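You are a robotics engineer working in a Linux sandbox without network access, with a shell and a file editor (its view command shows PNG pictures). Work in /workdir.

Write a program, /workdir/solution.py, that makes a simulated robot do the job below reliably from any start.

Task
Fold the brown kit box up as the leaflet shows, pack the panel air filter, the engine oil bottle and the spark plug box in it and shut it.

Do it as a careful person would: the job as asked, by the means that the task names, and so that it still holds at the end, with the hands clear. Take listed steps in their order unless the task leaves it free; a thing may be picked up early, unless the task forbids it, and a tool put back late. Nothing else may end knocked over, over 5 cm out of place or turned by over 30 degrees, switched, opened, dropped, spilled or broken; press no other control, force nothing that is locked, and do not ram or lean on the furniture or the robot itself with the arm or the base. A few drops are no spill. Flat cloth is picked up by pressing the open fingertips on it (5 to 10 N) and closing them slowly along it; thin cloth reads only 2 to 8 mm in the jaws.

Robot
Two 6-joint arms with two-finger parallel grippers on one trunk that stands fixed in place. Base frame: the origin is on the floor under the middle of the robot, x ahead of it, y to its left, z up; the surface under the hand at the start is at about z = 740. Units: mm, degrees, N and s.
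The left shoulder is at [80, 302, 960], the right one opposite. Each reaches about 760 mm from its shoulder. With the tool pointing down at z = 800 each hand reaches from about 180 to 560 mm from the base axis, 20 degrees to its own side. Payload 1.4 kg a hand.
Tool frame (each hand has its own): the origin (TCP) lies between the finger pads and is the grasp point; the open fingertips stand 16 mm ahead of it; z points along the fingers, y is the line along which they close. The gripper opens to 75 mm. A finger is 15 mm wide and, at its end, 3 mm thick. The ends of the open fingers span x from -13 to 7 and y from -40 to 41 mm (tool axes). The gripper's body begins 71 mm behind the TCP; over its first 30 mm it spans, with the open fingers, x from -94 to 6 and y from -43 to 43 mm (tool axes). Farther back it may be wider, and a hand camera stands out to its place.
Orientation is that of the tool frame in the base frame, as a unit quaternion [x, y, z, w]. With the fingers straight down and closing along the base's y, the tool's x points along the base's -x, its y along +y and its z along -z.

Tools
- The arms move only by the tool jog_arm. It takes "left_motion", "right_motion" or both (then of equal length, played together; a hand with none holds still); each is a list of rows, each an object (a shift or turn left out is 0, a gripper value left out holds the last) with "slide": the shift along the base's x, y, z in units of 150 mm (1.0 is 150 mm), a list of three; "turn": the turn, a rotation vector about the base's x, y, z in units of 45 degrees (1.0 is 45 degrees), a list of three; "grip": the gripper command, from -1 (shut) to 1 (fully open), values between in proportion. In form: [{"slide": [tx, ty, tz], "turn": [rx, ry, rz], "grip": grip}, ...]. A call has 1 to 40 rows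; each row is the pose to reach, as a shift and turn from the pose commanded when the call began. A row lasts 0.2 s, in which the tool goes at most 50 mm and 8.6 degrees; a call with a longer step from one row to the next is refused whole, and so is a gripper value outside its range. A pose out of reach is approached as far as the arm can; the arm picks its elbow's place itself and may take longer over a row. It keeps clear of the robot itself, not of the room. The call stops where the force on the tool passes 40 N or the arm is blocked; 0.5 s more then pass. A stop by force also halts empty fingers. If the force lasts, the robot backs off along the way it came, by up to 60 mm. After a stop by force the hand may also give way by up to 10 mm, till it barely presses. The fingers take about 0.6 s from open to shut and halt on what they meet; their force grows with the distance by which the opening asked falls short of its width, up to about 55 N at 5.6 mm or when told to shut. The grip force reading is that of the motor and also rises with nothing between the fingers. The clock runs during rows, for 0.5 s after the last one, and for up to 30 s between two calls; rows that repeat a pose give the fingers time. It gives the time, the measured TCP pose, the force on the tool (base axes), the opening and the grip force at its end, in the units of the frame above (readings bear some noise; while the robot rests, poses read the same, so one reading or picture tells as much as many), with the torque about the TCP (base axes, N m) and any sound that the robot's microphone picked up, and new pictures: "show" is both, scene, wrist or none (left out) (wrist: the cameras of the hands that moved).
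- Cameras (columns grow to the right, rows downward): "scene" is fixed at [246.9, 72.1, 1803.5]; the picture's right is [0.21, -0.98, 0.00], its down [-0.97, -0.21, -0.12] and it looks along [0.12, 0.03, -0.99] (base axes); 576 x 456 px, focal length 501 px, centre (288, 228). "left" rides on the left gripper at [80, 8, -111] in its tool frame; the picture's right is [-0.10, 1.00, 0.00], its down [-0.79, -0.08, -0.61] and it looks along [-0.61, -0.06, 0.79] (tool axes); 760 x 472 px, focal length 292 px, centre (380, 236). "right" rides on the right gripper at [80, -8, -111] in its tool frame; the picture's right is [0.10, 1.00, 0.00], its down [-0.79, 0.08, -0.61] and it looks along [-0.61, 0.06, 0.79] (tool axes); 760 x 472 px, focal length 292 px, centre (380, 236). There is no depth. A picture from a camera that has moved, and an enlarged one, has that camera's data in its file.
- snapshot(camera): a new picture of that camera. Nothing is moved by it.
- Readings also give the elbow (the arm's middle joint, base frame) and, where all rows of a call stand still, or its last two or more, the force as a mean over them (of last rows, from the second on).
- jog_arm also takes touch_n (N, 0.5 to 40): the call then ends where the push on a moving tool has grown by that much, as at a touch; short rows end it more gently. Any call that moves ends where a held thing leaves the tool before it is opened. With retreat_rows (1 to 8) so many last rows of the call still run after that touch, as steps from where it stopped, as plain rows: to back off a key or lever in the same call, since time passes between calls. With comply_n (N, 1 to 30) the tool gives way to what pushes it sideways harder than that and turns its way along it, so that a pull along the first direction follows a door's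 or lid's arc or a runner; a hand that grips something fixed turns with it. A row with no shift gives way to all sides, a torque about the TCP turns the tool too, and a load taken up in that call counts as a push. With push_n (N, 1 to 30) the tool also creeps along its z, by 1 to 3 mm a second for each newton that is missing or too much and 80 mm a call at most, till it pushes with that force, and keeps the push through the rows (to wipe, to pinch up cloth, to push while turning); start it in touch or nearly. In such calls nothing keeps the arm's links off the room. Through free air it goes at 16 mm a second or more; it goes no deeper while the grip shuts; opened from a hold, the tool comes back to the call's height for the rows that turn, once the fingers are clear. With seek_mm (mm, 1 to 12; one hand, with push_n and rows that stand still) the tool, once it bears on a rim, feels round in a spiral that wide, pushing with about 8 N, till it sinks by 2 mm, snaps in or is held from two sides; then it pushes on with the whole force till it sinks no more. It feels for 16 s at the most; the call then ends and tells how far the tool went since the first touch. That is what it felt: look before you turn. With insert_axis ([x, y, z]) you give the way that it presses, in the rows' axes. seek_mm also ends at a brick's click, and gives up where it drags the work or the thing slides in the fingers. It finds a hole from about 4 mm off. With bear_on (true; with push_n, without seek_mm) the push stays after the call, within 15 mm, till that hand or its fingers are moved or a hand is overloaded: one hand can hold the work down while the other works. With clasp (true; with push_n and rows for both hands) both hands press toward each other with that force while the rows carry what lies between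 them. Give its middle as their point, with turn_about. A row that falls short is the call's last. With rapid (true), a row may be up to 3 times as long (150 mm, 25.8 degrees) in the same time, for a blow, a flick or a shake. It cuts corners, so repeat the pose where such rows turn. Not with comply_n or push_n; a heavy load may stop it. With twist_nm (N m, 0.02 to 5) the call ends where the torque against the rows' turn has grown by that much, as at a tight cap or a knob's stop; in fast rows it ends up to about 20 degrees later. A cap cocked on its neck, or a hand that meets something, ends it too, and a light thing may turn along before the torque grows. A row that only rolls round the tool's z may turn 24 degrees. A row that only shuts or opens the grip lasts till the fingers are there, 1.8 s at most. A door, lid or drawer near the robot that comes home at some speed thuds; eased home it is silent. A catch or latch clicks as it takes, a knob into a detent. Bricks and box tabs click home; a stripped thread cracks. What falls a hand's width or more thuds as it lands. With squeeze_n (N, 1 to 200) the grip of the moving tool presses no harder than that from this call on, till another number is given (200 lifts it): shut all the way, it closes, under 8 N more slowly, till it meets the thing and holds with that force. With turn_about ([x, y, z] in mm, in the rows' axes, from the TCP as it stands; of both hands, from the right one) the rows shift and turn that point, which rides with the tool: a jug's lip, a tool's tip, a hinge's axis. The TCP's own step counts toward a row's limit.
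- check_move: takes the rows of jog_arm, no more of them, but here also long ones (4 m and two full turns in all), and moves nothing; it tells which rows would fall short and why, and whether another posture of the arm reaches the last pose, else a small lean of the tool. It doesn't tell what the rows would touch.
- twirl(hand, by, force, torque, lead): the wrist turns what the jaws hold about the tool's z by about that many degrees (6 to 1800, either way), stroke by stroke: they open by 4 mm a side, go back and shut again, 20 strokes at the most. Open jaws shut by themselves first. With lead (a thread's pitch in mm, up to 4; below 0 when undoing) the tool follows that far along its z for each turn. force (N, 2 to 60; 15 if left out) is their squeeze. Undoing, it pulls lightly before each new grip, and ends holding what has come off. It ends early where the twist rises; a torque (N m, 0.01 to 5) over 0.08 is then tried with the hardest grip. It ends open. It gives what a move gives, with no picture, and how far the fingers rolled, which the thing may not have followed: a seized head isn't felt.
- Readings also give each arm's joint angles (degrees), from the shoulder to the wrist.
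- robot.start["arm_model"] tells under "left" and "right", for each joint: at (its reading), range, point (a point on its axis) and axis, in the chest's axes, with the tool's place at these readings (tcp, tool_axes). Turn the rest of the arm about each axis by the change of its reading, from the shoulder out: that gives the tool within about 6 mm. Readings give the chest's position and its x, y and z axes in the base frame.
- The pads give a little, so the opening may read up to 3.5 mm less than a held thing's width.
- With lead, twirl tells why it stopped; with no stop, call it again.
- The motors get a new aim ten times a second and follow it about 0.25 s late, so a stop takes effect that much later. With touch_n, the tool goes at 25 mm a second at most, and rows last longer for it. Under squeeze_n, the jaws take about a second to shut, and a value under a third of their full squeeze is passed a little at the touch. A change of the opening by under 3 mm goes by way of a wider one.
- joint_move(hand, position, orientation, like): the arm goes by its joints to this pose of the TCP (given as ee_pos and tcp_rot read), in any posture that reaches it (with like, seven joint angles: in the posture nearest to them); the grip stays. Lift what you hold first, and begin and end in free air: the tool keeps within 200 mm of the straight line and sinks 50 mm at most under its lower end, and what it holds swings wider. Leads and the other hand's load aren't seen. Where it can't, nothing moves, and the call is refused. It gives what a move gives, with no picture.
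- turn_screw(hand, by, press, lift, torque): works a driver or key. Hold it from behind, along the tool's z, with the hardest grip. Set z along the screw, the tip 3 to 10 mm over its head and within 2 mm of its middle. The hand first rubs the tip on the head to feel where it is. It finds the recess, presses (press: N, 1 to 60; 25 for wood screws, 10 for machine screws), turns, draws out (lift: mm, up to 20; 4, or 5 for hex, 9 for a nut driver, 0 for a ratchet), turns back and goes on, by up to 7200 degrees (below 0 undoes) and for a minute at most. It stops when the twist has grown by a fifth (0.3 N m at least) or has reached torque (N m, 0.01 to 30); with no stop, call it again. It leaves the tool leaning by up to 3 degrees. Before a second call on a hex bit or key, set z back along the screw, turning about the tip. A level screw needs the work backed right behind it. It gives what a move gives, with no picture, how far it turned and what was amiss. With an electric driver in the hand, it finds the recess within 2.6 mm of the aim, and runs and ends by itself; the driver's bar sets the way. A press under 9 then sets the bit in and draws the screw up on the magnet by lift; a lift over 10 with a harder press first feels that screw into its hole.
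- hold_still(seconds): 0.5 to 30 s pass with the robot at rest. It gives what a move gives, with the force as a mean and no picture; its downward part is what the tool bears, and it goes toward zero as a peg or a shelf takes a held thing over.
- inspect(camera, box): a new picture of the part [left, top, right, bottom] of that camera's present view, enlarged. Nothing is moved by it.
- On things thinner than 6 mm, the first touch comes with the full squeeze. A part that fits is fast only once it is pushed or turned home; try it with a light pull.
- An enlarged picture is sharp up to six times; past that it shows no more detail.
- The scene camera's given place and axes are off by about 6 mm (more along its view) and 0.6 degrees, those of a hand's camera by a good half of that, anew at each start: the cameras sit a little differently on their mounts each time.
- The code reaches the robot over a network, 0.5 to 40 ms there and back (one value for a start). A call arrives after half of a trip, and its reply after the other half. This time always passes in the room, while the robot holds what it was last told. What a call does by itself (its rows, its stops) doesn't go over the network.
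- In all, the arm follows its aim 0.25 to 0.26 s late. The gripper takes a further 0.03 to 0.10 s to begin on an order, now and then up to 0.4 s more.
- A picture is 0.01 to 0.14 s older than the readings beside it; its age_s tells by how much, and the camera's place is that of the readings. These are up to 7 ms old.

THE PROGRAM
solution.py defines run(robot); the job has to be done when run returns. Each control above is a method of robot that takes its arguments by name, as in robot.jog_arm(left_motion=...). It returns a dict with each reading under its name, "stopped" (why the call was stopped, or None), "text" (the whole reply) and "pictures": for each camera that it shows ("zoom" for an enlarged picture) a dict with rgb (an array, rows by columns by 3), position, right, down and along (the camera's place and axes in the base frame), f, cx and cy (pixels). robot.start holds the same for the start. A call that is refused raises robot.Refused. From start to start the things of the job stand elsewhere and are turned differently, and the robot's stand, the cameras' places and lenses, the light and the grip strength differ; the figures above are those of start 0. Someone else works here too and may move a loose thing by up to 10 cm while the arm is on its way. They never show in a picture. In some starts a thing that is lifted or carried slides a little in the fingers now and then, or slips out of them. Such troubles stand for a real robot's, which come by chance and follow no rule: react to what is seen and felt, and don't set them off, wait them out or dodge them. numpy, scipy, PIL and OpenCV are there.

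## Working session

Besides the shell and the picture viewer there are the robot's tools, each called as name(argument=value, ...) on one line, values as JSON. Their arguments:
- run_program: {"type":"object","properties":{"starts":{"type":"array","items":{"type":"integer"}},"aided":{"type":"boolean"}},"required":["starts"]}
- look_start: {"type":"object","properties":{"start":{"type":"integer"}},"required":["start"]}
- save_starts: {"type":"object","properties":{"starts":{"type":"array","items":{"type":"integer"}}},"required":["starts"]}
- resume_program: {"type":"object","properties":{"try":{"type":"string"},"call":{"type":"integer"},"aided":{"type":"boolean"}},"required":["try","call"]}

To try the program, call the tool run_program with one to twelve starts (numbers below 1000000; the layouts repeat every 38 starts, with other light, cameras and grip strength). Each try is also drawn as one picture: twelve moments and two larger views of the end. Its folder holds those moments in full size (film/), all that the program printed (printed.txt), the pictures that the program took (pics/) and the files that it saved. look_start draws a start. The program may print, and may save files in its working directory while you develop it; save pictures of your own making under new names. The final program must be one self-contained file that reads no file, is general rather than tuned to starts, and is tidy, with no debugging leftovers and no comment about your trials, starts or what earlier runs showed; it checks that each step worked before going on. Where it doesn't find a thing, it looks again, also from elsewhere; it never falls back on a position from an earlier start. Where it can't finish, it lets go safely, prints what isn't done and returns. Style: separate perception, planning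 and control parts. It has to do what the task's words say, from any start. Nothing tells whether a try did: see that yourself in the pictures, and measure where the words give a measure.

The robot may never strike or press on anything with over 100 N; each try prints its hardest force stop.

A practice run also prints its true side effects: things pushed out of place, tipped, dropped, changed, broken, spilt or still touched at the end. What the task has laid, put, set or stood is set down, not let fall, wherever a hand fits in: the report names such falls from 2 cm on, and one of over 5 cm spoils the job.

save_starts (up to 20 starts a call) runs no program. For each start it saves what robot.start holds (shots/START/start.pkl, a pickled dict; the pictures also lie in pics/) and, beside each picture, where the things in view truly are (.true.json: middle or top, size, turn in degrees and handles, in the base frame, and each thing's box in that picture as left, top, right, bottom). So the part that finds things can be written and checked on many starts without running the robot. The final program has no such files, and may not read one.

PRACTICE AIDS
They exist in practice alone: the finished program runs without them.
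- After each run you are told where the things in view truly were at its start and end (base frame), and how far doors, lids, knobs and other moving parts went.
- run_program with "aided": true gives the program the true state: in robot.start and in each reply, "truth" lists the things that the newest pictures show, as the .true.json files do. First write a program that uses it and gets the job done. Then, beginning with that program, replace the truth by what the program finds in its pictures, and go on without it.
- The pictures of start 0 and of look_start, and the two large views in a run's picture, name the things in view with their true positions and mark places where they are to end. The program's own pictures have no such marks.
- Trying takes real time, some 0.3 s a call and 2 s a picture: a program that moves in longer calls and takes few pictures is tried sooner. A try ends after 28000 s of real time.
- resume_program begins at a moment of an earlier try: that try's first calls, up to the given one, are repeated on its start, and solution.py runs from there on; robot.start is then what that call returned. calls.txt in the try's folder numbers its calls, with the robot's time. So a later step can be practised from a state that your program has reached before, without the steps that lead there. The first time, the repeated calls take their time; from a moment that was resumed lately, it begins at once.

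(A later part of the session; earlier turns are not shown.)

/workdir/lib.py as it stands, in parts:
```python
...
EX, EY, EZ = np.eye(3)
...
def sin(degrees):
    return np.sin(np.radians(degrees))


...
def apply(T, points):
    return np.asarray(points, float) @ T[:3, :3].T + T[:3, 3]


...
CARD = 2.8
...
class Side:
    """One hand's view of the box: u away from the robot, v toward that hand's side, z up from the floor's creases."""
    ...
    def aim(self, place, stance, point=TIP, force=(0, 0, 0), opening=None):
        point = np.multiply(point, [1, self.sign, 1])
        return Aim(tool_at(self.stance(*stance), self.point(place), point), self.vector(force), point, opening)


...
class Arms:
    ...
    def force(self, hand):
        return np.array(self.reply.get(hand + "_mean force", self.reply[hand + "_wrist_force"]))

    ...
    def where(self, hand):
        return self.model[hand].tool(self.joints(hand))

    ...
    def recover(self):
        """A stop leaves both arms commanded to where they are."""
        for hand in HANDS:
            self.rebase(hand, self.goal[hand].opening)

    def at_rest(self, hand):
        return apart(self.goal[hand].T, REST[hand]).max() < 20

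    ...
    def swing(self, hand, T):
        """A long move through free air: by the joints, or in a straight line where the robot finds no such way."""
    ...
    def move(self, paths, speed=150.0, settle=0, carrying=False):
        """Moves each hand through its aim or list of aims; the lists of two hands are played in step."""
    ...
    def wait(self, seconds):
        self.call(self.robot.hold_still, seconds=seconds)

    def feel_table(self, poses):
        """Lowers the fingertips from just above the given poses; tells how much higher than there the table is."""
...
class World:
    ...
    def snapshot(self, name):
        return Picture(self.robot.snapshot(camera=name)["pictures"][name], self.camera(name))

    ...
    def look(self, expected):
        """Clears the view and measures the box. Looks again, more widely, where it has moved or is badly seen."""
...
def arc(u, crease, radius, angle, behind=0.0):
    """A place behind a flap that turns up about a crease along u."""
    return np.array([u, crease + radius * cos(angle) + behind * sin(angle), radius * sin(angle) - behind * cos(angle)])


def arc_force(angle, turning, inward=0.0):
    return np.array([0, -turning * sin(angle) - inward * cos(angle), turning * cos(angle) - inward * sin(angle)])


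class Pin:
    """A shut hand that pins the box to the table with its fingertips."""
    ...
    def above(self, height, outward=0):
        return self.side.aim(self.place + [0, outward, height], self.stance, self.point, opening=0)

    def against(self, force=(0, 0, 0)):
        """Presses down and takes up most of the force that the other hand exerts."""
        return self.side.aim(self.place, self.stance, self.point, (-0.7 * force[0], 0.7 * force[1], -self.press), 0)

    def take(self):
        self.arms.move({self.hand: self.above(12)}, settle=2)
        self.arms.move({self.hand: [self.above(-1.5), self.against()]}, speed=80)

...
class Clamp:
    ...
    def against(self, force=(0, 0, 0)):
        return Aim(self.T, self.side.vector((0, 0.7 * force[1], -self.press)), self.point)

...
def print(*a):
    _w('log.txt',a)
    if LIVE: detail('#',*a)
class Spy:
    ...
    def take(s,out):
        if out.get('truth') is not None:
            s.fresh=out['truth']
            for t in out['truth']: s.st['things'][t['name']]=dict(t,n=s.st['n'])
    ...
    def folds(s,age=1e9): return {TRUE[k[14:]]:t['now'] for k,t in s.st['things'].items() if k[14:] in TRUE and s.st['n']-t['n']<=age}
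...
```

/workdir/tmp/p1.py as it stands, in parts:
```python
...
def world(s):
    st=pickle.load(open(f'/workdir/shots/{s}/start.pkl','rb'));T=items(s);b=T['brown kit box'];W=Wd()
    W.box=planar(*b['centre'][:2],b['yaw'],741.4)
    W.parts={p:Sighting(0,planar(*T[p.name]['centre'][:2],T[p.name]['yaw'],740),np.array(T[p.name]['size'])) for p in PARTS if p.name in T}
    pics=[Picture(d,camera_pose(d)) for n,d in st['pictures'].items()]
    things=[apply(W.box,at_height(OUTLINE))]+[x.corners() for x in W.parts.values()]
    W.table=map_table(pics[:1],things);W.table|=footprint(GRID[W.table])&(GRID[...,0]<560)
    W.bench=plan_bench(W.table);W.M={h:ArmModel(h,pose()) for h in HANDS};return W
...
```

```bash
cd /workdir; cat runs/105_start3888/log.txt | cut -c1-170; grep -A14 "s pry the front" runs/105_start3888/detail.txt | cut -c1-150; sed -n 1,400p runs/104_start3888/calls.txt | awk 'NR>170' | cut -c1-70 | awk '{printf "%s | ", $0} END{print ""}' | cut -c1-5000
```

```text
frame (4.8,1.0,0.2) box (332.2,-91.7,-91.6) bench 385.0 425.0
63 53s move the panel air filter aside
 true (332.2,-91.7,-91.6) | err (-0.1,-0.5,-0.0) q0.94
82 73s move the engine oil bottle aside
Trying to move the engine oil bottle aside: the engine oil bottle has moved
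 true (332.2,-91.7,-91.6) | err (-0.0,-0.5,-0.0) q0.93
97 88s move the engine oil bottle aside
 true (332.2,-91.7,-91.6) | err (-0.1,-0.3,-0.0) q0.93
116 108s move the spark plug box aside
 true (332.2,-91.7,-91.6) | err (-0.1,-0.4,-0.0) q0.93
135 130s slide the blank between the hands
 true (334.3,-74.7,-105.3) | err (-0.0,-0.3,-0.2) q0.92
151 148s slide the blank between the hands
 true (387.6,3.2,-172.2) | err (0.1,0.0,-0.1) q0.91
176 174s slide the blank between the hands
 true (381.7,1.7,-179.2) | err (0.0,-0.2,-0.0) q0.90
202 198s pry the front wall off the table
 true (381.8,1.8,-179.2) F=13 | err (0.3,-0.3,0.0) q0.91
224 226s pry the lid off the table
 true (381.7,2.5,-179.2) F=13 lid=18 | err (0.2,-0.2,-0.1) q0.92
245 259s fold the back wall up
 true (384.8,11.7,179.2) F=13 B=74 | err (0.1,-0.1,-0.0) q0.92
273 305s fold the front wall up
 true (384.8,11.7,179.2) F=82 B=74 | err (0.1,-0.2,0.0) q0.94
291 344s turn the box to face the robot
The box is folded, packed and shut.
end call 291 clock 344 real 434
# 202 198s pry the front wall off the table
203 pry_front_wall SW r[-19 21 93]F[3 -3 -1]o0.0 
204 take r[-21 20 15]F[0 0 -1]o0.0 
205 take r[-23 26 -1]F[4 -1 -23]o0.0 
206 pry SW l[-23 103 71]F[3 -1 0]o0.0 r[-23 26 -1]F[2 0 -24]o0.0 
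207 pry l[-25 103 11]F[0 0 -1]o40.3 r[-23 26 -1]F[3 -1 -23]o0.0 
208 feel_table l[-24 103 3]F[0 0 -2]o40.3 r[-23 26 -1]F[3 -2 -23]o0.0 
209 feel_table l[-26 104 -2]F[-1 -1 -6]o40.3 r[-23 26 -1]F[2 -1 -22]o0.0 
210 feel_table l[-26 104 -2]F[0 -1 -8]o40.3 r[-23 26 -1]F[2 -1 -22]o0.0 
211 pry l[-27 95 -2]F[2 -4 -4]o40.3 r[-23 26 -1]F[2 -1 -23]o0.0 
212 pry l[-26 87 20]F[-2 -13 1]o41.4 r[-24 21 1]F[2 -11 -21]o0.0 F=20
213 pry l[-26 107 7]F[0 0 2]o40.3 r[-24 25 -1]F[3 -3 -25]o0.0 F=6
214 pry l[-26 95 -2]F[2 -3 -2]o40.3 r[-24 25 -1]F[2 -2 -24]o0.0 F=1
215 pry l[-26 83 31]F[0 -12 0]o41.0 r[-24 21 0]F[0 -10 -24]o0.0 F=33
216 pry l[-25 105 10]F[-3 2 2]o40.3 r[-24 25 -2]F[1 -3 -24]o0.0 F=13
171 168.5 s jog_arm | 172 169.2 s jog_arm | 173 169.9 s jog_arm | 174 170.7 s jog_arm | 175 171.4 s jog_arm | 176 172.1 s jog_arm | 177 172.9 s jog_arm | 178 173.6 s jog_arm | 179 174.3 s jog_arm | 180 175.5 s jog_arm | 181 177.0 s joint_move | 182 178.6 s joint_move | 183 178.6 s inspect | 184 178.6 s inspect | 185 178.7 s inspect | 186 180.9 s joint_move | 187 182.4 s jog_arm | 188 183.9 s jog_arm | 189 185.3 s joint_move | 190 186.6 s jog_arm | 191 187.4 s jog_arm | 192 188.3 s jog_arm | 193 189.4 s jog_arm | 194 191.6 s jog_arm | 195 192.9 s jog_arm | 196 194.3 s jog_arm | 197 196.2 s jog_arm | 198 197.7 s jog_arm | 199 199.3 s jog_arm | 200 201.2 s jog_arm | 201 202.6 s joint_move | 202 204.1 s jog_arm | 203 205.5 s joint_move | 204 205.5 s inspect | 205 205.6 s inspect | 206 205.6 s inspect | 207 209.4 s joint_move | 208 211.0 s jog_arm | 209 212.3 s jog_arm | 210 213.7 s joint_move | 211 215.1 s jog_arm | 212 215.8 s jog_arm | 213 216.7 s jog_arm | 214 217.9 s jog_arm | 215 220.0 s jog_arm | 216 221.3 s jog_arm | 217 222.7 s jog_arm | 218 224.6 s jog_arm | 219 226.2 s jog_arm | 220 227.7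 s jog_arm | 221 229.7 s jog_arm | 222 231.0 s joint_move | 223 232.7 s jog_arm | 224 234.1 s joint_move | 225 234.1 s inspect | 226 234.2 s inspect | 227 234.2 s inspect | 228 237.8 s joint_move | 229 239.4 s jog_arm | 230 240.7 s jog_arm | 231 242.1 s joint_move | 232 243.4 s jog_arm | 233 244.1 s jog_arm | 234 245.1 s jog_arm | 235 246.2 s jog_arm | 236 248.9 s jog_arm | 237 250.9 s jog_arm | 238 252.6 s jog_arm | 239 256.2 s jog_arm | 240 258.7 s jog_arm | 241 260.1 s jog_arm | 242 262.0 s jog_arm | 243 263.4 s joint_move | 244 264.7 s joint_move | 245 266.4 s jog_arm | 246 266.4 s inspect | 247 266.5 s inspect | 248 266.5 s inspect | 249 270.8 s joint_move | 250 272.1 s joint_move | 251 273.6 s jog_arm | 252 274.9 s jog_arm | 253 276.5 s jog_arm | 254 279.4 s jog_arm | 255 280.6 s jog_arm | 256 281.5 s jog_arm | 257 283.6 s jog_arm | 258 285.2 s jog_arm | 259 286.7 s jog_arm | 260 288.1 s jog_arm | 261 289.4 s jog_arm | 262 292.4 s jog_arm | 263 294.1 s jog_arm | 264 296.2 s jog_arm | 265 299.8 s hold_still | 266 301.1 s jog_arm | 267 302.4 s jog_arm | 268 303.8 s jog_arm | 269 305.5 s jog_arm | 270 307.9 s jog_arm | 271 310.0 s jog_arm | 272 311.5 s joint_move | 273 312.7 s joint_move | 274 312.7 s inspect | 275 312.8 s inspect | 276 312.8 s inspect | 277 317.0 s joint_move | 278 317.9 s jog_arm | 279 319.2 s jog_arm | 280 321.5 s jog_arm | 281 323.5 s jog_arm | 282 325.0 s joint_move | 283 326.5 s jog_arm | 284 326.5 s inspect | 285 326.6 s inspect | 286 326.6 s inspect | 287 330.6 s joint_move | 288 331.7 s jog_arm | 289 333.1 s jog_arm | 290 335.3 s jog_arm | 291 337.4 s jog_arm | 292 338.8 s joint_move | 293 340.3 s jog_arm | 294 340.4 s inspect | 295 340.4 s inspect | 296 340.4 s inspect | 
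```

```bash
cd /workdir; ls runs/104_start3888/pics | tr '\n' ' '; cat > solution.py <<'E'
def run(robot):
    s=robot.start
    print({k:s[k] for k in s if k.endswith(('ee_pos','wrist_force','opening'))})
    for cam in ('scene','left','right'):
        r=robot.snapshot(camera=cam)
        print([(t['name'][14:],t.get('now'),t['centre']) for t in r['truth'] if 'front' in t['name'] or t['name']=='brown kit box'])
    robot.inspect(camera='scene',box=[0,0,20,20])
E
```

```text
000_left.json 000_left.png 000_right.json 000_right.png 000_scene.json 000_scene.png 006_scene.json 006_scene.png 007_zoom.json 007_zoom.png 010_left.json 010_left.png 014_left.json 014_left.png 017_left.json 017_left.png 021_left.json 021_left.png 024_left.json 024_left.png 028_left.json 028_left.png 031_left.json 031_left.png 035_left.json 035_left.png 038_right.json 038_right.png 042_right.json 042_right.png 045_right.json 045_right.png 049_right.json 049_right.png 052_right.json 052_right.png 056_right.json 056_right.png 059_right.json 059_right.png 063_right.json 063_right.png 066_scene.json 066_scene.png 067_zoom.json 067_zoom.png 068_zoom.json 068_zoom.png 069_zoom.json 069_zoom.png 070_scene.json 070_scene.png 071_left.json 071_left.png 072_right.json 072_right.png 076_left.json 076_left.png 090_zoom.json 090_zoom.png 091_zoom.json 091_zoom.png 092_zoom.json 092_zoom.png 093_zoom.json 093_zoom.png 094_zoom.json 094_zoom.png 099_right.json 099_right.png 112_zoom.json 112_zoom.png 113_zoom.json 113_zoom.png 114_zoom.json 114_zoom.png 115_zoom.json 115_zoom.png 116_zoom.json 116_zoom.png 121_left.json 121_left.png 134_zoom.json 134_zoom.png 135_zoom.json 135_zoom.png 136_zoom.json 136_zoom.png 137_zoom.json 137_zoom.png 138_zoom.json 138_zoom.png 154_zoom.json 154_zoom.png 155_zoom.json 155_zoom.png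 156_zoom.json 156_zoom.png 182_zoom.json 182_zoom.png 183_zoom.json 183_zoom.png 184_zoom.json 184_zoom.png 209_zoom.json 209_zoom.png 210_zoom.json 210_zoom.png 211_zoom.json 211_zoom.png 233_zoom.json 233_zoom.png 234_zoom.json 234_zoom.png 235_zoom.json 235_zoom.png 256_zoom.json 256_zoom.png 257_zoom.json 257_zoom.png 258_zoom.json 258_zoom.png 280_zoom.json 280_zoom.png 281_zoom.json 281_zoom.png 282_zoom.json 282_zoom.png 311_zoom.json 311_zoom.png 312_zoom.json 312_zoom.png 313_zoom.json 313_zoom.png 321_zoom.json 321_zoom.png 322_zoom.json 322_zoom.png 323_zoom.json 323_zoom.png 332_zoom.json 332_zoom.png 333_zoom.json 333_zoom.png 334_zoom.json 334_zoom.png 
```

resume_program(try="104_start3888", call=197, aided=true)

```text
start 3888: the program ran to its end; ended at 196 s after 4 calls; force stops 0; side effects: kit box is still touched; picture: runs/106_start3888/film.png
truly, at the start (base frame, mm): brown kit box middle [327.0, -94.0, 741.0], turned -92.0 degrees; panel air filter middle [264.0, 256.0, 750.0], turned 151.0 degrees; brown kit box inside top [331.0, -94.0, 743.0], turned -92.0 degrees; engine oil bottle middle [401.0, -337.0, 752.0], turned -144.0 degrees; spark plug box middle [424.0, 191.0, 752.0], turned -59.0 degrees; brown kit box left inner wall middle [333.0, 93.0, 741.0], turned to 0.0 degrees (shut 90.0, open 0.0); brown kit box left wall top middle [332.0, 61.0, 741.0], turned to 0.0 degrees (shut 90.0, open 0.0); brown kit box left outer wall middle [331.0, 28.0, 741.0], turned to -0.0 degrees (shut 90.0, open 0.0); brown kit box left front ear middle [244.0, 25.0, 741.0], turned to -0.0 degrees (shut 90.0, open 0.0); brown kit box left back ear middle [417.0, 19.0, 741.0], turned to 0.0 degrees (shut 90.0, open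 0.0); brown kit box right outer wall middle [323.0, -216.0, 741.0], turned to -0.0 degrees (shut 90.0, open 0.0); brown kit box front wall middle [239.0, -91.0, 741.0], turned to 0.0 degrees (shut 90.0, open 0.0); brown kit box right front ear middle [236.0, -207.0, 741.0], turned to -0.0 degrees (shut 90.0, open 0.0); brown kit box right wall top middle [322.0, -249.0, 741.0], turned to 0.0 degrees (shut 90.0, open 0.0); brown kit box back wall middle [415.0, -97.0, 741.0], turned to -0.0 degrees (shut 90.0, open 0.0); brown kit box right back ear middle [410.0, -213.0, 741.0], turned to 0.0 degrees (shut 90.0, open 0.0)
truly, at the end (base frame, mm): brown kit box middle [383.0, -1.0, 741.0], turned 180.0 degrees; panel air filter middle [403.0, 451.0, 750.0], turned -168.0 degrees; brown kit box inside top [383.0, -5.0, 743.0], turned 180.0 degrees; engine oil bottle middle [562.0, -373.0, 752.0], turned 175.0 degrees; spark plug box middle [571.0, 262.0, 752.0], turned -1.0 degrees; brown kit box front wall middle [383.0, 87.0, 744.0], turned to 5.9 degrees (shut 90.0, open 0.0); brown kit box back wall middle [383.0, -89.0, 741.0], turned to 0.0 degrees (shut 90.0, open 0.0); brown kit box right outer wall middle [260.0, -1.0, 742.0], turned to 0.1 degrees (shut 90.0, open 0.0); brown kit box right back ear middle [267.0, -87.0, 742.0], turned to 0.0 degrees (shut 90.0, open 0.0); brown kit box right front ear middle [267.0, 86.0, 744.0], turned to 0.0 degrees (shut 90.0, open 0.0); brown kit box right wall top middle [228.0, 0.0, 742.0], turned to -0.0 degrees (shut 90.0, open 0.0); brown kit box lid middle [382.0, -175.0, 742.0], turned to -0.0 degrees (shut 90.0, open 0.0); brown kit box left front ear middle [499.0, 85.0, 744.0], turned to 0.0 degrees (shut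 90.0, open 0.0); brown kit box left outer wall middle [505.0, -1.0, 742.0], turned to 0.0 degrees (shut 90.0, open 0.0); brown kit box left back ear middle [499.0, -88.0, 742.0], turned to 0.0 degrees (shut 90.0, open 0.0); brown kit box right inner wall middle [196.0, 0.0, 742.0], turned to -0.0 degrees (shut 90.0, open 0.0)
truly, parts that move: brown kit box left inner wall turns from 90 (shut) to 0 (open) degrees: 0 at the start, 0 to 0.2 on the way, 0.2 at the end; brown kit box left wall top turns from 90 (shut) to 0 (open) degrees: 0 at the start, -0.2 to 0.1 on the way, -0.2 at the end; brown kit box left outer wall turns from 90 (shut) to 0 (open) degrees: -0 at the start, -0 to -0 on the way, 0 at the end; brown kit box left front ear turns from 90 (shut) to 0 (open) degrees: -0 at the start, -0 to -0 on the way, 0 at the end; brown kit box left back ear turns from 90 (shut) to 0 (open) degrees: 0 at the start, 0 to 0 on the way, 0 at the end; brown kit box right outer wall turns from 90 (shut) to 0 (open) degrees: -0 at the start, -0 to 0.1 on the way, 0.1 at the end; brown kit box front wall turns from 90 (shut) to 0 (open) degrees: 0 at the start, 0 to 17.2 on the way, 5.9 at the end; brown kit box right front ear turns from 90 (shut) to 0 (open) degrees: -0 at the start, -0 to -0 on the way, 0 at the end
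{'left_ee_pos': [360.2, 48.5, 799.1], 'left_wrist_force': [-0.4, 0.5, -1.1], 'left_opening': 40.0, 'right_ee_pos': [357.3, -35.4, 750.9], 'right_wrist_force': [-1.4, -8.7, 21.7], 'right_opening': 0.0}
[('', None, [383.0, -1.0, 741.0]), ('front wall', 5.9, [383.0, 87.0, 744.0]), ('right front ear', 0.0, [267.0, 86.0, 744.0]), ('left front ear', 0.0, [499.0, 85.0, 744.0])]
[('', None, [383.0, -1.0, 741.0]), ('front wall', 5.9, [383.0, 87.0, 744.0]), ('right front ear', 0.0, [267.0, 86.0, 744.0]), ('left front ear', 0.0, [499.0, 85.0, 744.0])]
[('', None, [383.0, -1.0, 741.0]), ('front wall', 5.9, [383.0, 87.0, 744.0]), ('right front ear', 0.0, [267.0, 86.0, 744.0]), ('left front ear', 0.0, [499.0, 85.0, 744.0])]
```

resume_program(try="104_start3888", call=218, aided=true)

```text
start 3888: the program ran to its end; ended at 225 s after 4 calls; force stops 0; side effects: kit box is still touched; picture: runs/107_start3888/film.png
truly, at the start (base frame, mm): brown kit box middle [327.0, -94.0, 741.0], turned -92.0 degrees; panel air filter middle [264.0, 256.0, 750.0], turned 151.0 degrees; brown kit box inside top [331.0, -94.0, 743.0], turned -92.0 degrees; engine oil bottle middle [401.0, -337.0, 752.0], turned -144.0 degrees; spark plug box middle [424.0, 191.0, 752.0], turned -59.0 degrees; brown kit box left inner wall middle [333.0, 93.0, 741.0], turned to 0.0 degrees (shut 90.0, open 0.0); brown kit box left wall top middle [332.0, 61.0, 741.0], turned to 0.0 degrees (shut 90.0, open 0.0); brown kit box left outer wall middle [331.0, 28.0, 741.0], turned to -0.0 degrees (shut 90.0, open 0.0); brown kit box left front ear middle [244.0, 25.0, 741.0], turned to -0.0 degrees (shut 90.0, open 0.0); brown kit box left back ear middle [417.0, 19.0, 741.0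], turned to 0.0 degrees (shut 90.0, open 0.0); brown kit box right outer wall middle [323.0, -216.0, 741.0], turned to -0.0 degrees (shut 90.0, open 0.0); brown kit box front wall middle [239.0, -91.0, 741.0], turned to 0.0 degrees (shut 90.0, open 0.0); brown kit box right front ear middle [236.0, -207.0, 741.0], turned to -0.0 degrees (shut 90.0, open 0.0); brown kit box right wall top middle [322.0, -249.0, 741.0], turned to 0.0 degrees (shut 90.0, open 0.0); brown kit box back wall middle [415.0, -97.0, 741.0], turned to -0.0 degrees (shut 90.0, open 0.0); brown kit box right back ear middle [410.0, -213.0, 741.0], turned to 0.0 degrees (shut 90.0, open 0.0)
truly, at the end (base frame, mm): brown kit box middle [383.0, -1.0, 741.0], turned 180.0 degrees; panel air filter middle [403.0, 451.0, 750.0], turned -168.0 degrees; brown kit box inside top [383.0, -5.0, 743.0], turned 180.0 degrees; engine oil bottle middle [562.0, -373.0, 752.0], turned 175.0 degrees; spark plug box middle [571.0, 262.0, 752.0], turned -1.0 degrees; brown kit box front wall middle [383.0, 87.0, 746.0], turned to 8.7 degrees (shut 90.0, open 0.0); brown kit box back wall middle [383.0, -89.0, 741.0], turned to 0.0 degrees (shut 90.0, open 0.0); brown kit box right outer wall middle [261.0, 0.0, 742.0], turned to 0.1 degrees (shut 90.0, open 0.0); brown kit box right front ear middle [267.0, 86.0, 746.0], turned to 0.0 degrees (shut 90.0, open 0.0); brown kit box right back ear middle [267.0, -87.0, 742.0], turned to 0.0 degrees (shut 90.0, open 0.0); brown kit box right wall top middle [228.0, 0.0, 742.0], turned to -0.0 degrees (shut 90.0, open 0.0); brown kit box lid middle [382.0, -175.0, 742.0], turned to -0.0 degrees (shut 90.0, open 0.0); brown kit box left front ear middle [499.0,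 85.0, 746.0], turned to 0.0 degrees (shut 90.0, open 0.0); brown kit box left outer wall middle [506.0, -1.0, 742.0], turned to 0.0 degrees (shut 90.0, open 0.0); brown kit box left back ear middle [499.0, -88.0, 742.0], turned to 0.0 degrees (shut 90.0, open 0.0); brown kit box right inner wall middle [196.0, 0.0, 742.0], turned to -0.0 degrees (shut 90.0, open 0.0)
truly, parts that move: brown kit box left inner wall turns from 90 (shut) to 0 (open) degrees: 0 at the start, 0 to 0 on the way, 0 at the end; brown kit box left wall top turns from 90 (shut) to 0 (open) degrees: 0 at the start, 0 to 0 on the way, 0 at the end; brown kit box left outer wall turns from 90 (shut) to 0 (open) degrees: -0 at the start, -0 to -0 on the way, 0 at the end; brown kit box left front ear turns from 90 (shut) to 0 (open) degrees: -0 at the start, -0 to -0 on the way, 0 at the end; brown kit box left back ear turns from 90 (shut) to 0 (open) degrees: 0 at the start, 0 to 0 on the way, 0 at the end; brown kit box right outer wall turns from 90 (shut) to 0 (open) degrees: -0 at the start, -0 to 0.1 on the way, 0.1 at the end; brown kit box front wall turns from 90 (shut) to 0 (open) degrees: 0 at the start, 0 to 31 on the way, 8.7 at the end; brown kit box right front ear turns from 90 (shut) to 0 (open) degrees: -0 at the start, -0 to -0 on the way, 0 at the end
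{'left_ee_pos': [354.3, 81.2, 790.8], 'left_wrist_force': [-0.9, 12.0, -0.5], 'left_opening': 40.7, 'right_ee_pos': [358.8, -36.1, 750.6], 'right_wrist_force': [-2.9, -10.9, 24.9], 'right_opening': 0.0}
[('', None, [383.0, -1.0, 741.0]), ('front wall', 30.7, [383.0, 83.0, 756.0]), ('right front ear', 0.0, [267.0, 82.0, 756.0]), ('left front ear', 0.0, [499.0, 82.0, 756.0])]
[('', None, [383.0, -1.0, 741.0]), ('front wall', 19.0, [383.0, 85.0, 751.0]), ('right front ear', 0.0, [267.0, 85.0, 751.0]), ('left front ear', 0.0, [499.0, 84.0, 751.0])]
[('', None, [383.0, -1.0, 741.0]), ('front wall', 8.7, [383.0, 87.0, 746.0]), ('right front ear', 0.0, [267.0, 86.0, 746.0]), ('left front ear', 0.0, [499.0, 85.0, 746.0])]
```

```bash
cd /workdir; cat src/g_control.py; cat tmp/m1.py; grep -n "class Side" -A32 src/f_plan.py
```

```text
# ======================================================================================================
# Control: moving the arms and looking
# ======================================================================================================

class Mishap(Exception):
    """A step could not go on as planned."""


class Arms:
    """Moves the soft arms along paths of aims, making up for their sag, their friction and the forces asked."""

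    def __init__(self, robot):
        self.robot, self.reply, self.clicks = robot, robot.start, 0
        self.model, self.command, self.goal, self.lead = {}, {}, {}, {}
        for hand in HANDS:
            self.model[hand] = ArmModel(hand, inv(self.reading(hand)) @ camera_pose(robot.start["pictures"][hand]))
            self.rebase(hand, 75)

    def reading(self, hand):
        return pose(Rotation.from_quat(self.reply[hand + "_tcp_rot"]).as_matrix(), self.reply[hand + "_ee_pos"])

    def joints(self, hand):
        q = inverse(hand, self.reading(hand))
        return np.delete(self.reply[hand + "_joint angles"], 2) if q is None else q

    def force(self, hand):
        return np.array(self.reply.get(hand + "_mean force", self.reply[hand + "_wrist_force"]))

    def opening(self, hand):
        return self.reply[hand + "_opening"]

    def where(self, hand):
        return self.model[hand].tool(self.joints(hand))

    def lag(self, hand):
        return apart(self.where(hand), self.goal[hand].T)[0]

    def rebase(self, hand, opening):
        """Starts afresh from where the arm has come to rest. A push that lasts stays part of its command."""
        q, push = self.joints(hand), -np.r_[self.force(hand), np.multiply(self.reply[hand + "_ft_torque"], 1000)]
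        give = joint_torques(hand, q, push) * MOTOR_GIVE * (np.linalg.norm(push[:3]) > 7)
        self.command[hand], self.goal[hand] = forward(hand, q + give), Aim(self.where(hand), opening=opening)
        self.lead[hand] = q, np.zeros(6)

    def recover(self):
        """A stop leaves both arms commanded to where they are."""
        for hand in HANDS:
            self.rebase(hand, self.goal[hand].opening)

    def at_rest(self, hand):
        return apart(self.goal[hand].T, REST[hand]).max() < 20

    def order(self, hand, aim):
        """The pose to command so that the tool gets to its aim."""
        q = self.model[hand].joints(aim.T)
        if q is None:
            raise Mishap(f"a place is out of the {hand} hand's reach")
        before, lead = self.lead[hand]
        lead = np.clip(lead + 2 * (q - before), -DEAD_BAND, DEAD_BAND)
        self.lead[hand] = q, lead
        return forward(hand, q + lead + joint_torques(hand, q, aim.wrench) * (MOTOR_GIVE + LINK_GIVE))

    def call(self, control, **arguments):
        try:
            self.reply = control(**arguments)
        except self.robot.Refused as refusal:
            raise Mishap(refusal) from refusal
        self.clicks += str(self.reply.get("heard")).count("click")
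        return self.reply["stopped"]

    def swing(self, hand, T):
        """A long move through free air: by the joints, or in a straight line where the robot finds no such way."""
        command, opening = self.order(hand, Aim(T)), self.goal[hand].opening
        if opening == 0 and self.opening(hand) > 1.5:
            raise Mishap(f"the {hand} hand has caught hold of something")
        try:
            stop = self.call(self.robot.joint_move, hand=hand, position=command[:3, 3].tolist(),
                             orientation=Rotation.from_matrix(command[:3, :3]).as_quat().tolist(),
                             like=np.insert(self.lead[hand][0], 2, 0).tolist())
        except Mishap:
            self.move({hand: T})
            return
        if stop:
            self.recover()
            raise Mishap(stop)
        self.command[hand], self.goal[hand] = command, Aim(T, opening=opening)

    def rest(self):
        for hand in HANDS:
            if not self.at_rest(hand):
                self.swing(hand, REST[hand])
            if self.goal[hand].opening > 0:
                self.grip(hand, 0)

    def move(self, paths, speed=150.0, settle=0, carrying=False):
        """Moves each hand through its aim or list of aims; the lists of two hands are played in step."""
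        rows = self.interpolate(paths, min(speed / 5, 42))
        rows = {hand: aims + aims[-1:] * settle for hand, aims in rows.items()}
        while all(rows.values()):
            done, stop = self.play({hand: aims[:40] for hand, aims in rows.items()})
            rows = {hand: aims[done:] for hand, aims in rows.items()}
            if stop:
                nearly_there = "out of reach" in stop and max(map(self.lag, rows)) < 8
                self.recover()
                if not nearly_there and (carrying or "left the tool" not in stop):
                    raise Mishap(stop)
                for hand, aims in rows.items():
                    aims[:0] = [self.goal[hand].toward(aim, t) for aim in aims[:1] for t in (0.25, 0.5, 0.75)]

    def interpolate(self, paths, step):
        rows = {hand: [self.goal[hand]] for hand in paths}
        for aims in zip(*(path if isinstance(path, list) else [path] for path in paths.values())):
            legs = [(done[-1], aim if isinstance(aim, Aim) else Aim(aim)) for done, aim in zip(rows.values(), aims)]
            count = max(start.rows_to(end, step) for start, end in legs)
            for done, (start, end) in zip(rows.values(), legs):
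                done += [start.toward(end, (k + 1) / count) for k in range(count)]
        return {hand: done[1:] for hand, done in rows.items()}

    def play(self, rows):
        """One call of jog_arm. Gives the number of rows done and why it stopped, if it did."""
        orders = {hand: [self.order(hand, aim) for aim in aims] for hand, aims in rows.items()}
        motions = {hand + "_motion": [{"slide": ((T - self.command[hand])[:3, 3] / 150).tolist(),
                                       "turn": (log_rot((T @ inv(self.command[hand]))[:3, :3]) * 4 / np.pi).tolist(),
                                       "grip": aim.opening / 37.5 - 1} for T, aim in zip(orders[hand], aims)]
                   for hand, aims in rows.items()}
        stop = self.call(self.robot.jog_arm, **motions)
        last_row = re.search(r"row (\d+)", stop or "")
        for hand, aims in rows.items():
            done = int(last_row[1]) if last_row else len(aims)
            self.command[hand], self.goal[hand] = orders[hand][done - 1], aims[done - 1]
        return done, stop or next((key for key in self.reply if "out of reach" in key), None)

    def grip(self, hand, opening, squeeze=200):
        """The row is repeated, since the fingers are sometimes late."""
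        rows = [{"grip": opening / 37.5 - 1}] * 4
        stop = self.call(self.robot.jog_arm, squeeze_n=squeeze, **{hand + "_motion": rows})
        self.goal[hand].opening = opening
        if stop:
            self.recover()

    def pinch(self, hand, what, squeeze=200, widths=(1.2, 16)):
        self.grip(hand, 0, squeeze)
        if self.opening(hand) > widths[1]:
            self.wait(1)
        if not widths[0] < self.opening(hand) < widths[1]:
            raise Mishap(f"the {hand} hand missed {what}")

    def wait(self, seconds):
        self.call(self.robot.hold_still, seconds=seconds)

    def feel_table(self, poses):
        """Lowers the fingertips from just above the given poses; tells how much higher than there the table is."""
        self.move({hand: raised(T, 3) for hand, T in poses.items()}, speed=40)
        free, levels = {hand: self.force(hand)[2] for hand in poses}, {}
        for depth in (2.5, 4.5, 7):
            feeling = [hand for hand in poses if hand not in levels]
            if feeling:
                self.move({hand: raised(poses[hand], -depth) for hand in feeling}, speed=20)
            for hand in feeling:
                push, height = self.force(hand)[2] - free[hand], self.where(hand)[2, 3] - poses[hand][2, 3]
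                if push > 3.5 or height + depth > 1.8 or depth == 7:
                    levels[hand] = height + 0.08 * push
        return levels

    def withdraw(self):
        """Lets go of whatever the hands hold and takes them back the way their fingers point, then up and away."""
        for hand in HANDS:
            if not self.at_rest(hand):
                for back, up in ((0, 0), (50, 10), (0, 90), (0, 100)):
                    T = raised(drawn_back(self.where(hand), back), up)
                    with contextlib.suppress(Mishap):
                        self.move({hand: Aim(T, opening=min(self.opening(hand) + 10, 75))}, speed=100, settle=1)
        with contextlib.suppress(Mishap):
            self.rest()


class World:
    """What is known of the box, the parts and the table, and the looks that keep it up to date."""
    CALIBRATION_VIEWS = ((15, 0, 0), (15, 0, 70), (15, 0, -70), (30, 50, 0), (30, -50, 30), (40, 0, 90), (40, 0, -90))

    def __init__(self, robot):
        self.robot, self.arms = robot, Arms(robot)
        self.lenses = {name: (data["f"], np.array([data["cx"], data["cy"]]))
                       for name, data in robot.start["pictures"].items()}
        self.scene = camera_pose(robot.start["pictures"]["scene"])
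        self.box, self.folds, self.table, self.bench = None, dict.fromkeys(CREASES, 0.0), None, None
        self.parts, self.brought, self.locked, self.slides = {}, set(), set(), collections.Counter()

    def camera(self, name):
        return self.scene if name == "scene" else self.arms.where(name) @ self.arms.model[name].mount

    def snapshot(self, name):
        return Picture(self.robot.snapshot(camera=name)["pictures"][name], self.camera(name))

    def zoom(self, name, points):
        """An enlarged picture that takes in the given points."""
        camera, (f, centre) = self.camera(name), self.lenses[name]
        seen = apply(inv(camera), points)
        pixels = seen[:, :2] / np.maximum(seen[:, 2:], 1) * f + centre
        low = np.clip(pixels.min(0) - 12, 0, 2 * centre - 40)
        high = np.clip(pixels.max(0) + 12, low + 40, 2 * centre)
        reply = self.robot.inspect(camera=name, box=np.r_[low, high].astype(int).tolist())
        return Picture(reply["pictures"]["zoom"], camera)

    def locate_blank(self):
        self.arms.rest()
        for name in ("scene", *HANDS):
            blank = search_blank(self.snapshot(name), range(0, 360, 4))
            picture = self.zoom("scene", apply(blank, at_height(OUTLINE)))
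            blank = fit_blank(picture, blank, (25, 12, 8, 4))
            if blank is not None:
                return blank, picture
        raise Mishap("the flat blank isn't seen")

    def calibrate(self):
        """Uses the flat blank as a gauge for the scene camera and both arms. Tells whether it lay still."""
        self.box, picture = self.locate_blank()
        scene = fit_camera(picture, self.box, (6, 3), spread=(6, 6, 12, 0.6, 0.6, 0.6))
        self.scene = self.scene if scene is None else scene
        for hand in HANDS:
            self.calibrate_arm(hand)
        shift = -np.mean([model.x[:3] for model in self.arms.model.values()], axis=0) * [1, 1, 0]
        self.scene, gauge = pose(place=shift) @ self.scene, pose(place=shift) @ self.box
        for hand, model in self.arms.model.items():
            model.set(np.r_[model.x[:3] + shift, model.x[3:]])
            self.arms.rebase(hand, 0)
        self.box = self.locate_blank()[0]
        return apart(self.box, gauge).max() < 1.5

    def calibrate_arm(self, hand):
        model, views = self.arms.model[hand], []
        for view in self.CALIBRATION_VIEWS + (None,):
            try:
                self.arms.swing(hand, viewing_pose(model, apply(self.box, [0, 40, 0]), *view) if view else REST[hand])
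            except Mishap:
                continue
            self.arms.wait(0.7)
            picture = self.snapshot(hand)
            if not views:
                rough = search_blank(picture, yaw_of(self.box) + np.arange(-12, 13, 3))
                picture.camera = self.box @ inv(rough) @ picture.camera
            camera = fit_camera(picture, self.box, (40, 25, 12, 6, 3) if view else (6, 3))
            if camera is not None:
                views.append((self.arms.joints(hand), camera))
                model.learn(views)
        if len(views) < 5:
            raise Mishap(f"the {hand} camera saw too little of the blank")

    def look(self, expected):
        """Clears the view and measures the box. Looks again, more widely, where it has moved or is badly seen."""
        self.arms.rest()
        for margin in (0, 40, 120, 40):
            corners = np.vstack(panel_corners(self.box, self.folds | expected) + panel_corners(self.box, self.folds))
            corners += margin * unit(corners - corners.mean(0)) * [1, 1, 0]
            pictures = [self.zoom(name, corners) for name in ("scene", *HANDS)]
            box, folds, seen = fit_box(pictures, self.table, self.box, self.folds, expected)
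            if seen > 0.45:
                self.box, shift = box, apart(box, self.box)[0]
                if shift < 15:
                    self.folds |= {name: folds[name] for name in CREASES if name in expected or self.folds[name]}
                    return
        raise Mishap("the box isn't seen standing on the table")

    def note(self, part, pictures):
        """Notes where a part lies on the table, or takes it as packed. Tells whether the pictures show it."""
        sightings = [seen for seen in (find_part(picture, part) for picture in pictures)
                     if seen and (abs(apply(inv(self.box), seen.pose[:3, 3])[:2]) > (95, 62)).any()]
        if part in self.parts and any(apart(seen.pose, self.parts[part].pose)[0] < 15 for seen in sightings):
            sightings.append(self.parts[part]._replace(misfit=3))
        if sightings:
            self.parts[part] = min(sightings, key=lambda seen: seen.misfit)
        elif part in self.brought and any(lies_in_box(picture, part, self.box) for picture in pictures):
            del self.parts[part]
        else:
            return False
        return True

    def survey(self, parts):
        """Finds these parts: from above, or else with the hands' cameras."""
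        self.arms.rest()
        halves = [self.zoom("scene", at_height([(x, y * s) for x in (200, 800) for y in (-90, 620)], TABLE))
                  for s in (1, -1)]
        for part in parts:
            if not self.note(part, halves):
                self.seek(part)

    def seek(self, part):
        """Looks for a part where it was last seen, in the box, and then all over the table."""
        places = [self.parts[part].pose[:2, 3].clip((300, -360), (700, 360))] if part in self.parts else []
        for x, y in places + [self.box[:2, 3]] + list(itertools.product((350, 620), (330, -330))):
            hand = HANDS[int(y < 0)]
            self.arms.grip(hand, 75)
            self.arms.swing(hand, viewing_pose(self.arms.model[hand], [x, y, TABLE], 5, distance=400))
            pictures = [self.snapshot(hand)]
            self.arms.rest()
            if self.note(part, pictures):
                return
        raise Mishap(f"the {part.name} isn't seen")


def main(W):
    s=_next(W)
    try: s.skill(W,*s.arguments)
    except Mishap as m: print('MISHAP',m)
23:class Side:
24-    """One hand's view of the box: u away from the robot, v toward that hand's side, z up from the floor's creases."""
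25-
26-    def __init__(self, box, hand):
27-        yaw = yaw_of(box)
28-        self.hand, self.sign = hand, SIDE[hand]
29-        self.axes, self.centre = rot(EZ, yaw - 90 * round(yaw / 90)), box[:3, 3]
30-
31-    def vector(self, v):
32-        return self.axes @ np.multiply(v, [1, self.sign, 1])
33-
34-    def point(self, place):
35-        return self.centre + self.vector(place)
36-
37-    def stance(self, pitch=0, lean=0, turn=0, roll=0, nod=0):
38-        """Pitch and nod point the fingers away from the robot, lean points them inward, roll is about them."""
39-        s = -self.sign
40-        tilt = rot(EY, -nod) @ rot(EX, s * lean) @ rot(EY, -pitch)
41-        return self.axes @ rot(EZ, s * turn) @ tilt @ rot(EZ, s * roll) @ DOWN
42-
43-    def tipped(self, T, v, angle):
44-        """A pose tipped outward about a line along u on the table."""
45-        return hinge(self.point((0, v, 0)), -self.sign * self.vector(EX), angle) @ T
46-
47-    def aim(self, place, stance, point=TIP, force=(0, 0, 0), opening=None):
48-        point = np.multiply(point, [1, self.sign, 1])
49-        return Aim(tool_at(self.stance(*stance), self.point(place), point), self.vector(force), point, opening)
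50-
51-
52-SIDE_LIMIT = 470  # how far to the side a hand goes of its own choice, since walls may stand beside the table
53-REST = {hand: Side(pose(), hand).aim((240, 360, 1000), (25, 0, 12)).T for hand in HANDS}
54-
55-
```

```bash
cd /workdir; cat > tmp/pry.py <<'E'

def trial(world, pin, lean, top, thrust, hold=2, lift=4.7, pitch=0):
    hand,u,length='left',-25,58.4
    arms, side = world.arms, Side(world.box, hand)
    def pad(angle, gap=0, height=0, force=(0, 0, 0)):
        return side.aim(arc(u, 59, length + gap, angle, CARD / 2) + height * EZ, (pitch, lean), (0, 20, 16), force, 40)
    F=lambda: round(world.robot.folds()['front'],1)
    if arms.at_rest(hand): arms.swing(hand, pad(0, 6, 70).T)
    arms.move({hand: pad(0, 5, 10)}, settle=1)
    level = arms.feel_table({hand: pad(0, 5).T})[hand]
    f0=F()
    arms.move({hand: [pad(0, 5, level - 1), pad(0, -8, level - 1)]}, speed=40)
    f1=F()
    angles = np.r_[0, np.linspace(0, top, 5)]
    forces = [arc_force(angle, lift * min(1, angle / 14) - 3 * (angle == 0), thrust) for angle in angles]
    arms.move({hand: [pad(angle, 0, level, force) for angle, force in zip(angles, forces)], pin.hand: [pin.against(force) for force in forces]}, speed=90)
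    tipz=lambda: apply(arms.where(hand),[0,20,16])[2]-side.centre[2]-level
    f2=F();z2=tipz();arms.wait(hold);f3=F();z3=tipz();fo=-arms.force(hand)
    arms.move({hand: [pad(top / 3, force=arc_force(0, 0, thrust / 2)), pad(top / 4, 8)], pin.hand: [pin.against()] * 2}, speed=80)
    arms.move({hand: pad(0,8,20)})
    print('lean',lean,'top',top,'level',round(level,1),'F',f0,f1,f2,f3,'set',F(),'edge above tip',round(58.4*sin(f2)+1.5-z2,1),round(58.4*sin(f3)+1.5-z3,1),fo)
def main(W):
    W.arms.reply=W.robot.start;W.arms.recover();W.look({})
    pin = Pin(W, "right", (-25, 20, 0), (15, 25), (6, 0, 16), 22)
    W.arms.swing(pin.hand, pin.above(90).T)
    pin.take()
    for a in TRIALS:
        try: trial(W,pin,*a)
        except Mishap as m: print(a,m)
E
./mk 'USE_TRUTH=False;RESUME=("105_start3888",202);TRIALS=[(5.5,9,14),(12,9,14),(20,9,14),(30,9,14),(40,9,14),(5.5,9,14),(5.5,19,14),(20,34,12)]' tmp/pry.py
```

```text
(no output)
```

resume_program(try="104_start3888", call=185, aided=true)

```text
start 3888: the program ran to its end; ended at 268 s after 72 calls; force stops 1, the hardest at 40 N; side effects: kit box is still touched; picture: runs/108_start3888/film.png
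truly, at the start (base frame, mm): brown kit box middle [327.0, -94.0, 741.0], turned -92.0 degrees; panel air filter middle [264.0, 256.0, 750.0], turned 151.0 degrees; brown kit box inside top [331.0, -94.0, 743.0], turned -92.0 degrees; engine oil bottle middle [401.0, -337.0, 752.0], turned -144.0 degrees; spark plug box middle [424.0, 191.0, 752.0], turned -59.0 degrees; brown kit box left inner wall middle [333.0, 93.0, 741.0], turned to 0.0 degrees (shut 90.0, open 0.0); brown kit box left wall top middle [332.0, 61.0, 741.0], turned to 0.0 degrees (shut 90.0, open 0.0); brown kit box left outer wall middle [331.0, 28.0, 741.0], turned to -0.0 degrees (shut 90.0, open 0.0); brown kit box left front ear middle [244.0, 25.0, 741.0], turned to -0.0 degrees (shut 90.0, open 0.0); brown kit box left back ear middle [417.0, 19.0, 741.0], turned to 0.0 degrees (shut 90.0, open 0.0); brown kit box right outer wall middle [323.0, -216.0, 741.0], turned to -0.0 degrees (shut 90.0, open 0.0); brown kit box front wall middle [239.0, -91.0, 741.0], turned to 0.0 degrees (shut 90.0, open 0.0); brown kit box right front ear middle [236.0, -207.0, 741.0], turned to -0.0 degrees (shut 90.0, open 0.0); brown kit box right wall top middle [322.0, -249.0, 741.0], turned to 0.0 degrees (shut 90.0, open 0.0); brown kit box back wall middle [415.0, -97.0, 741.0], turned to -0.0 degrees (shut 90.0, open 0.0); brown kit box right back ear middle [410.0, -213.0, 741.0], turned to 0.0 degrees (shut 90.0, open 0.0)
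truly, at the end (base frame, mm): brown kit box middle [384.0, 1.0, 741.0], turned 180.0 degrees; panel air filter middle [403.0, 451.0, 750.0], turned -168.0 degrees; brown kit box inside top [384.0, -3.0, 743.0], turned 180.0 degrees; engine oil bottle middle [562.0, -373.0, 752.0], turned 175.0 degrees; spark plug box middle [571.0, 262.0, 752.0], turned -1.0 degrees; brown kit box front wall middle [384.0, 89.0, 744.0], turned to 6.0 degrees (shut 90.0, open 0.0); brown kit box back wall middle [384.0, -87.0, 742.0], turned to 0.0 degrees (shut 90.0, open 0.0); brown kit box right front ear middle [268.0, 88.0, 744.0], turned to 0.0 degrees (shut 90.0, open 0.0); brown kit box right outer wall middle [261.0, 2.0, 742.0], turned to 0.1 degrees (shut 90.0, open 0.0); brown kit box right back ear middle [268.0, -85.0, 742.0], turned to 0.0 degrees (shut 90.0, open 0.0); brown kit box right wall top middle [229.0, 2.0, 742.0], turned to -0.0 degrees (shut 90.0, open 0.0); brown kit box left front ear middle [500.0, 88.0, 744.0], turned to 0.1 degrees (shut 90.0, open 0.0); brown kit box lid middle [384.0, -173.0, 741.0], turned to -0.0 degrees (shut 90.0, open 0.0); brown kit box left outer wall middle [506.0, 1.0, 742.0], turned to 0.0 degrees (shut 90.0, open 0.0); brown kit box left back ear middle [500.0, -85.0, 742.0], turned to 0.2 degrees (shut 90.0, open 0.0); brown kit box right inner wall middle [197.0, 2.0, 742.0], turned to -0.0 degrees (shut 90.0, open 0.0)
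truly, parts that move: brown kit box left inner wall turns from 90 (shut) to 0 (open) degrees: 0 at the start, 0 to 0.2 on the way, 0.2 at the end; brown kit box left wall top turns from 90 (shut) to 0 (open) degrees: 0 at the start, -0.2 to 0.1 on the way, -0.2 at the end; brown kit box left outer wall turns from 90 (shut) to 0 (open) degrees: -0 at the start, -0 to 0.1 on the way, 0 at the end; brown kit box left front ear turns from 90 (shut) to 0 (open) degrees: -0 at the start, -0 to 0.1 on the way, 0.1 at the end; brown kit box left back ear turns from 90 (shut) to 0 (open) degrees: 0 at the start, 0 to 0.2 on the way, 0.2 at the end; brown kit box right outer wall turns from 90 (shut) to 0 (open) degrees: -0 at the start, -0 to 0.1 on the way, 0.1 at the end; brown kit box front wall turns from 90 (shut) to 0 (open) degrees: 0 at the start, 0 to 18.6 on the way, 6 at the end; brown kit box right front ear turns from 90 (shut) to 0 (open) degrees: -0 at the start, -0 to -0 on the way, 0 at the end
```

```bash
cd /workdir; cat runs/108_start3888/log.txt
```

```text
 true (387.8,1.4,-179.9) | err (0.3,-0.0,-0.1) q0.93
lean 5.5 top 9 level -1.8 F 0.0 0.0 8.5 8.6 set 0.9 edge above tip 1.6 1.5 [-1.3 -11.7 2.7]
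lean 12 top 9 level -1.3 F 0.9 0.9 10.0 10.2 set 0.5 edge above tip 2.3 2.4 [-1.4 -13.7 3. ]
lean 20 top 9 level -1.1 F 0.5 0.5 0.9 0.9 set 0.9 edge above tip -20.2 -20.8 [-0.9 -0.2 1.4]
lean 30 top 9 level -0.3 F 0.9 0.8 8.1 8.3 set 1.1 edge above tip 1.6 1.7 [-0.6 -14.6 2.8]
lean 40 top 9 level -0.1 F 1.1 1.0 7.2 7.2 set 0.6 edge above tip -0.8 -0.9 [1.2 -14.2 0.3]
lean 5.5 top 9 level -1.9 F 0.6 0.6 8.4 8.7 set 1.2 edge above tip 1.7 1.9 [-0.9 -13.3 3. ]
lean 5.5 top 19 level -1.8 F 1.2 0.0 18.3 18.6 set 6.6 edge above tip 1.5 1.6 [-0.9 -14.2 2.1]
(20, 34, 12) stopped in row 3 (right hand): the force on the tool passed its limit at 40 N (the readings are from after the stop); the commanded pose is now the measured one
end call 273 clock 268 real 123
```

```bash
cd /workdir; tail -9 runs/108_start3888/detail.txt | cut -c1-140; sed -i 's/hold=2, lift=4.7, pitch=0/op=40, hold=2, lift=4.7, pitch=0/; s/(0, 20, 16), force, 40)/(0, op\/2, 16), force, op)/; s/\[0,20,16\]/[0,op\/2,16]/' tmp/pry.py
./mk 'USE_TRUTH=False;RESUME=("105_start3888",202);TRIALS=[(5.5,14,14,70),(5.5,22,14,70),(5.5,36,12,70)]' tmp/pry.py
```

```text
# lean 5.5 top 19 level -1.8 F 1.2 0.0 18.3 18.6 set 6.6 edge above tip 1.5 1.6 [-0.9 -14.2 2.1]
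269 trial l[-26 105 15]F[-2 0 2]o40.0 r[-22 25 -1]F[3 -1 -21]o0.0 
270 feel_table l[-26 105 7]F[2 0 -1]o40.0 r[-22 25 -1]F[3 -1 -21]o0.0 
271 feel_table l[-27 105 4]F[1 -1 -9]o40.0 r[-22 25 -1]F[2 0 -22]o0.0 
272 trial l[-28 102 3]F[2 -8 -12]o40.3 r[-22 25 -1]F[2 0 -21]o0.0 
 STOP 273 stopped in row 3 (right hand): the force on the tool passed its limit at 40 N (the readings are from after the
273 trial l[-27 97 5]F[0 0 0]o40.0 r[-23 17 3]F[2 -1 -2]o0.0 
# (20, 34, 12) stopped in row 3 (right hand): the force on the tool passed its limit at 40 N (the readings are from after the stop); the com
# end call 273 clock 268 real 123
```

resume_program(try="104_start3888", call=185, aided=true)

```text
start 3888: the program ran to its end; ended at 219 s after 34 calls; force stops 0; side effects: kit box is still touched; picture: runs/109_start3888/film.png
truly, at the start (base frame, mm): brown kit box middle [327.0, -94.0, 741.0], turned -92.0 degrees; panel air filter middle [264.0, 256.0, 750.0], turned 151.0 degrees; brown kit box inside top [331.0, -94.0, 743.0], turned -92.0 degrees; engine oil bottle middle [401.0, -337.0, 752.0], turned -144.0 degrees; spark plug box middle [424.0, 191.0, 752.0], turned -59.0 degrees; brown kit box left inner wall middle [333.0, 93.0, 741.0], turned to 0.0 degrees (shut 90.0, open 0.0); brown kit box left wall top middle [332.0, 61.0, 741.0], turned to 0.0 degrees (shut 90.0, open 0.0); brown kit box left outer wall middle [331.0, 28.0, 741.0], turned to -0.0 degrees (shut 90.0, open 0.0); brown kit box left front ear middle [244.0, 25.0, 741.0], turned to -0.0 degrees (shut 90.0, open 0.0); brown kit box left back ear middle [417.0, 19.0, 741.0], turned to 0.0 degrees (shut 90.0, open 0.0); brown kit box right outer wall middle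 [323.0, -216.0, 741.0], turned to -0.0 degrees (shut 90.0, open 0.0); brown kit box front wall middle [239.0, -91.0, 741.0], turned to 0.0 degrees (shut 90.0, open 0.0); brown kit box right front ear middle [236.0, -207.0, 741.0], turned to -0.0 degrees (shut 90.0, open 0.0); brown kit box right wall top middle [322.0, -249.0, 741.0], turned to 0.0 degrees (shut 90.0, open 0.0); brown kit box back wall middle [415.0, -97.0, 741.0], turned to -0.0 degrees (shut 90.0, open 0.0); brown kit box right back ear middle [410.0, -213.0, 741.0], turned to 0.0 degrees (shut 90.0, open 0.0)
truly, at the end (base frame, mm): brown kit box middle [383.0, -1.0, 741.0], turned 180.0 degrees; panel air filter middle [403.0, 451.0, 750.0], turned -168.0 degrees; brown kit box inside top [383.0, -5.0, 743.0], turned 180.0 degrees; engine oil bottle middle [562.0, -373.0, 752.0], turned 175.0 degrees; spark plug box middle [571.0, 262.0, 752.0], turned -1.0 degrees; brown kit box front wall middle [383.0, 84.0, 754.0], turned to 24.9 degrees (shut 90.0, open 0.0); brown kit box back wall middle [383.0, -89.0, 741.0], turned to 0.0 degrees (shut 90.0, open 0.0); brown kit box right front ear middle [267.0, 83.0, 753.0], turned to 0.0 degrees (shut 90.0, open 0.0); brown kit box right outer wall middle [261.0, -1.0, 742.0], turned to 0.1 degrees (shut 90.0, open 0.0); brown kit box right back ear middle [267.0, -87.0, 742.0], turned to 0.0 degrees (shut 90.0, open 0.0); brown kit box right wall top middle [228.0, 0.0, 742.0], turned to -0.0 degrees (shut 90.0, open 0.0); brown kit box left front ear middle [499.0, 83.0, 753.0], turned to 0.0 degrees (shut 90.0, open 0.0); brown kit box lid middle [382.0, -176.0, 742.0], turned to -0.0 degrees (shut 90.0, open 0.0); brown kit box left outer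 wall middle [506.0, -1.0, 742.0], turned to 0.0 degrees (shut 90.0, open 0.0); brown kit box left back ear middle [499.0, -88.0, 742.0], turned to 0.0 degrees (shut 90.0, open 0.0); brown kit box right inner wall middle [196.0, 0.0, 742.0], turned to -0.0 degrees (shut 90.0, open 0.0)
truly, parts that move: brown kit box left inner wall turns from 90 (shut) to 0 (open) degrees: 0 at the start, 0 to 0 on the way, 0 at the end; brown kit box left wall top turns from 90 (shut) to 0 (open) degrees: 0 at the start, 0 to 0 on the way, 0 at the end; brown kit box left outer wall turns from 90 (shut) to 0 (open) degrees: -0 at the start, -0 to -0 on the way, 0 at the end; brown kit box left front ear turns from 90 (shut) to 0 (open) degrees: -0 at the start, -0 to -0 on the way, 0 at the end; brown kit box left back ear turns from 90 (shut) to 0 (open) degrees: 0 at the start, 0 to 0 on the way, 0 at the end; brown kit box right outer wall turns from 90 (shut) to 0 (open) degrees: -0 at the start, -0 to 0.1 on the way, 0.1 at the end; brown kit box front wall turns from 90 (shut) to 0 (open) degrees: 0 at the start, 0 to 51 on the way, 24.9 at the end; brown kit box right front ear turns from 90 (shut) to 0 (open) degrees: -0 at the start, -0 to -0 on the way, 0 at the end
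```

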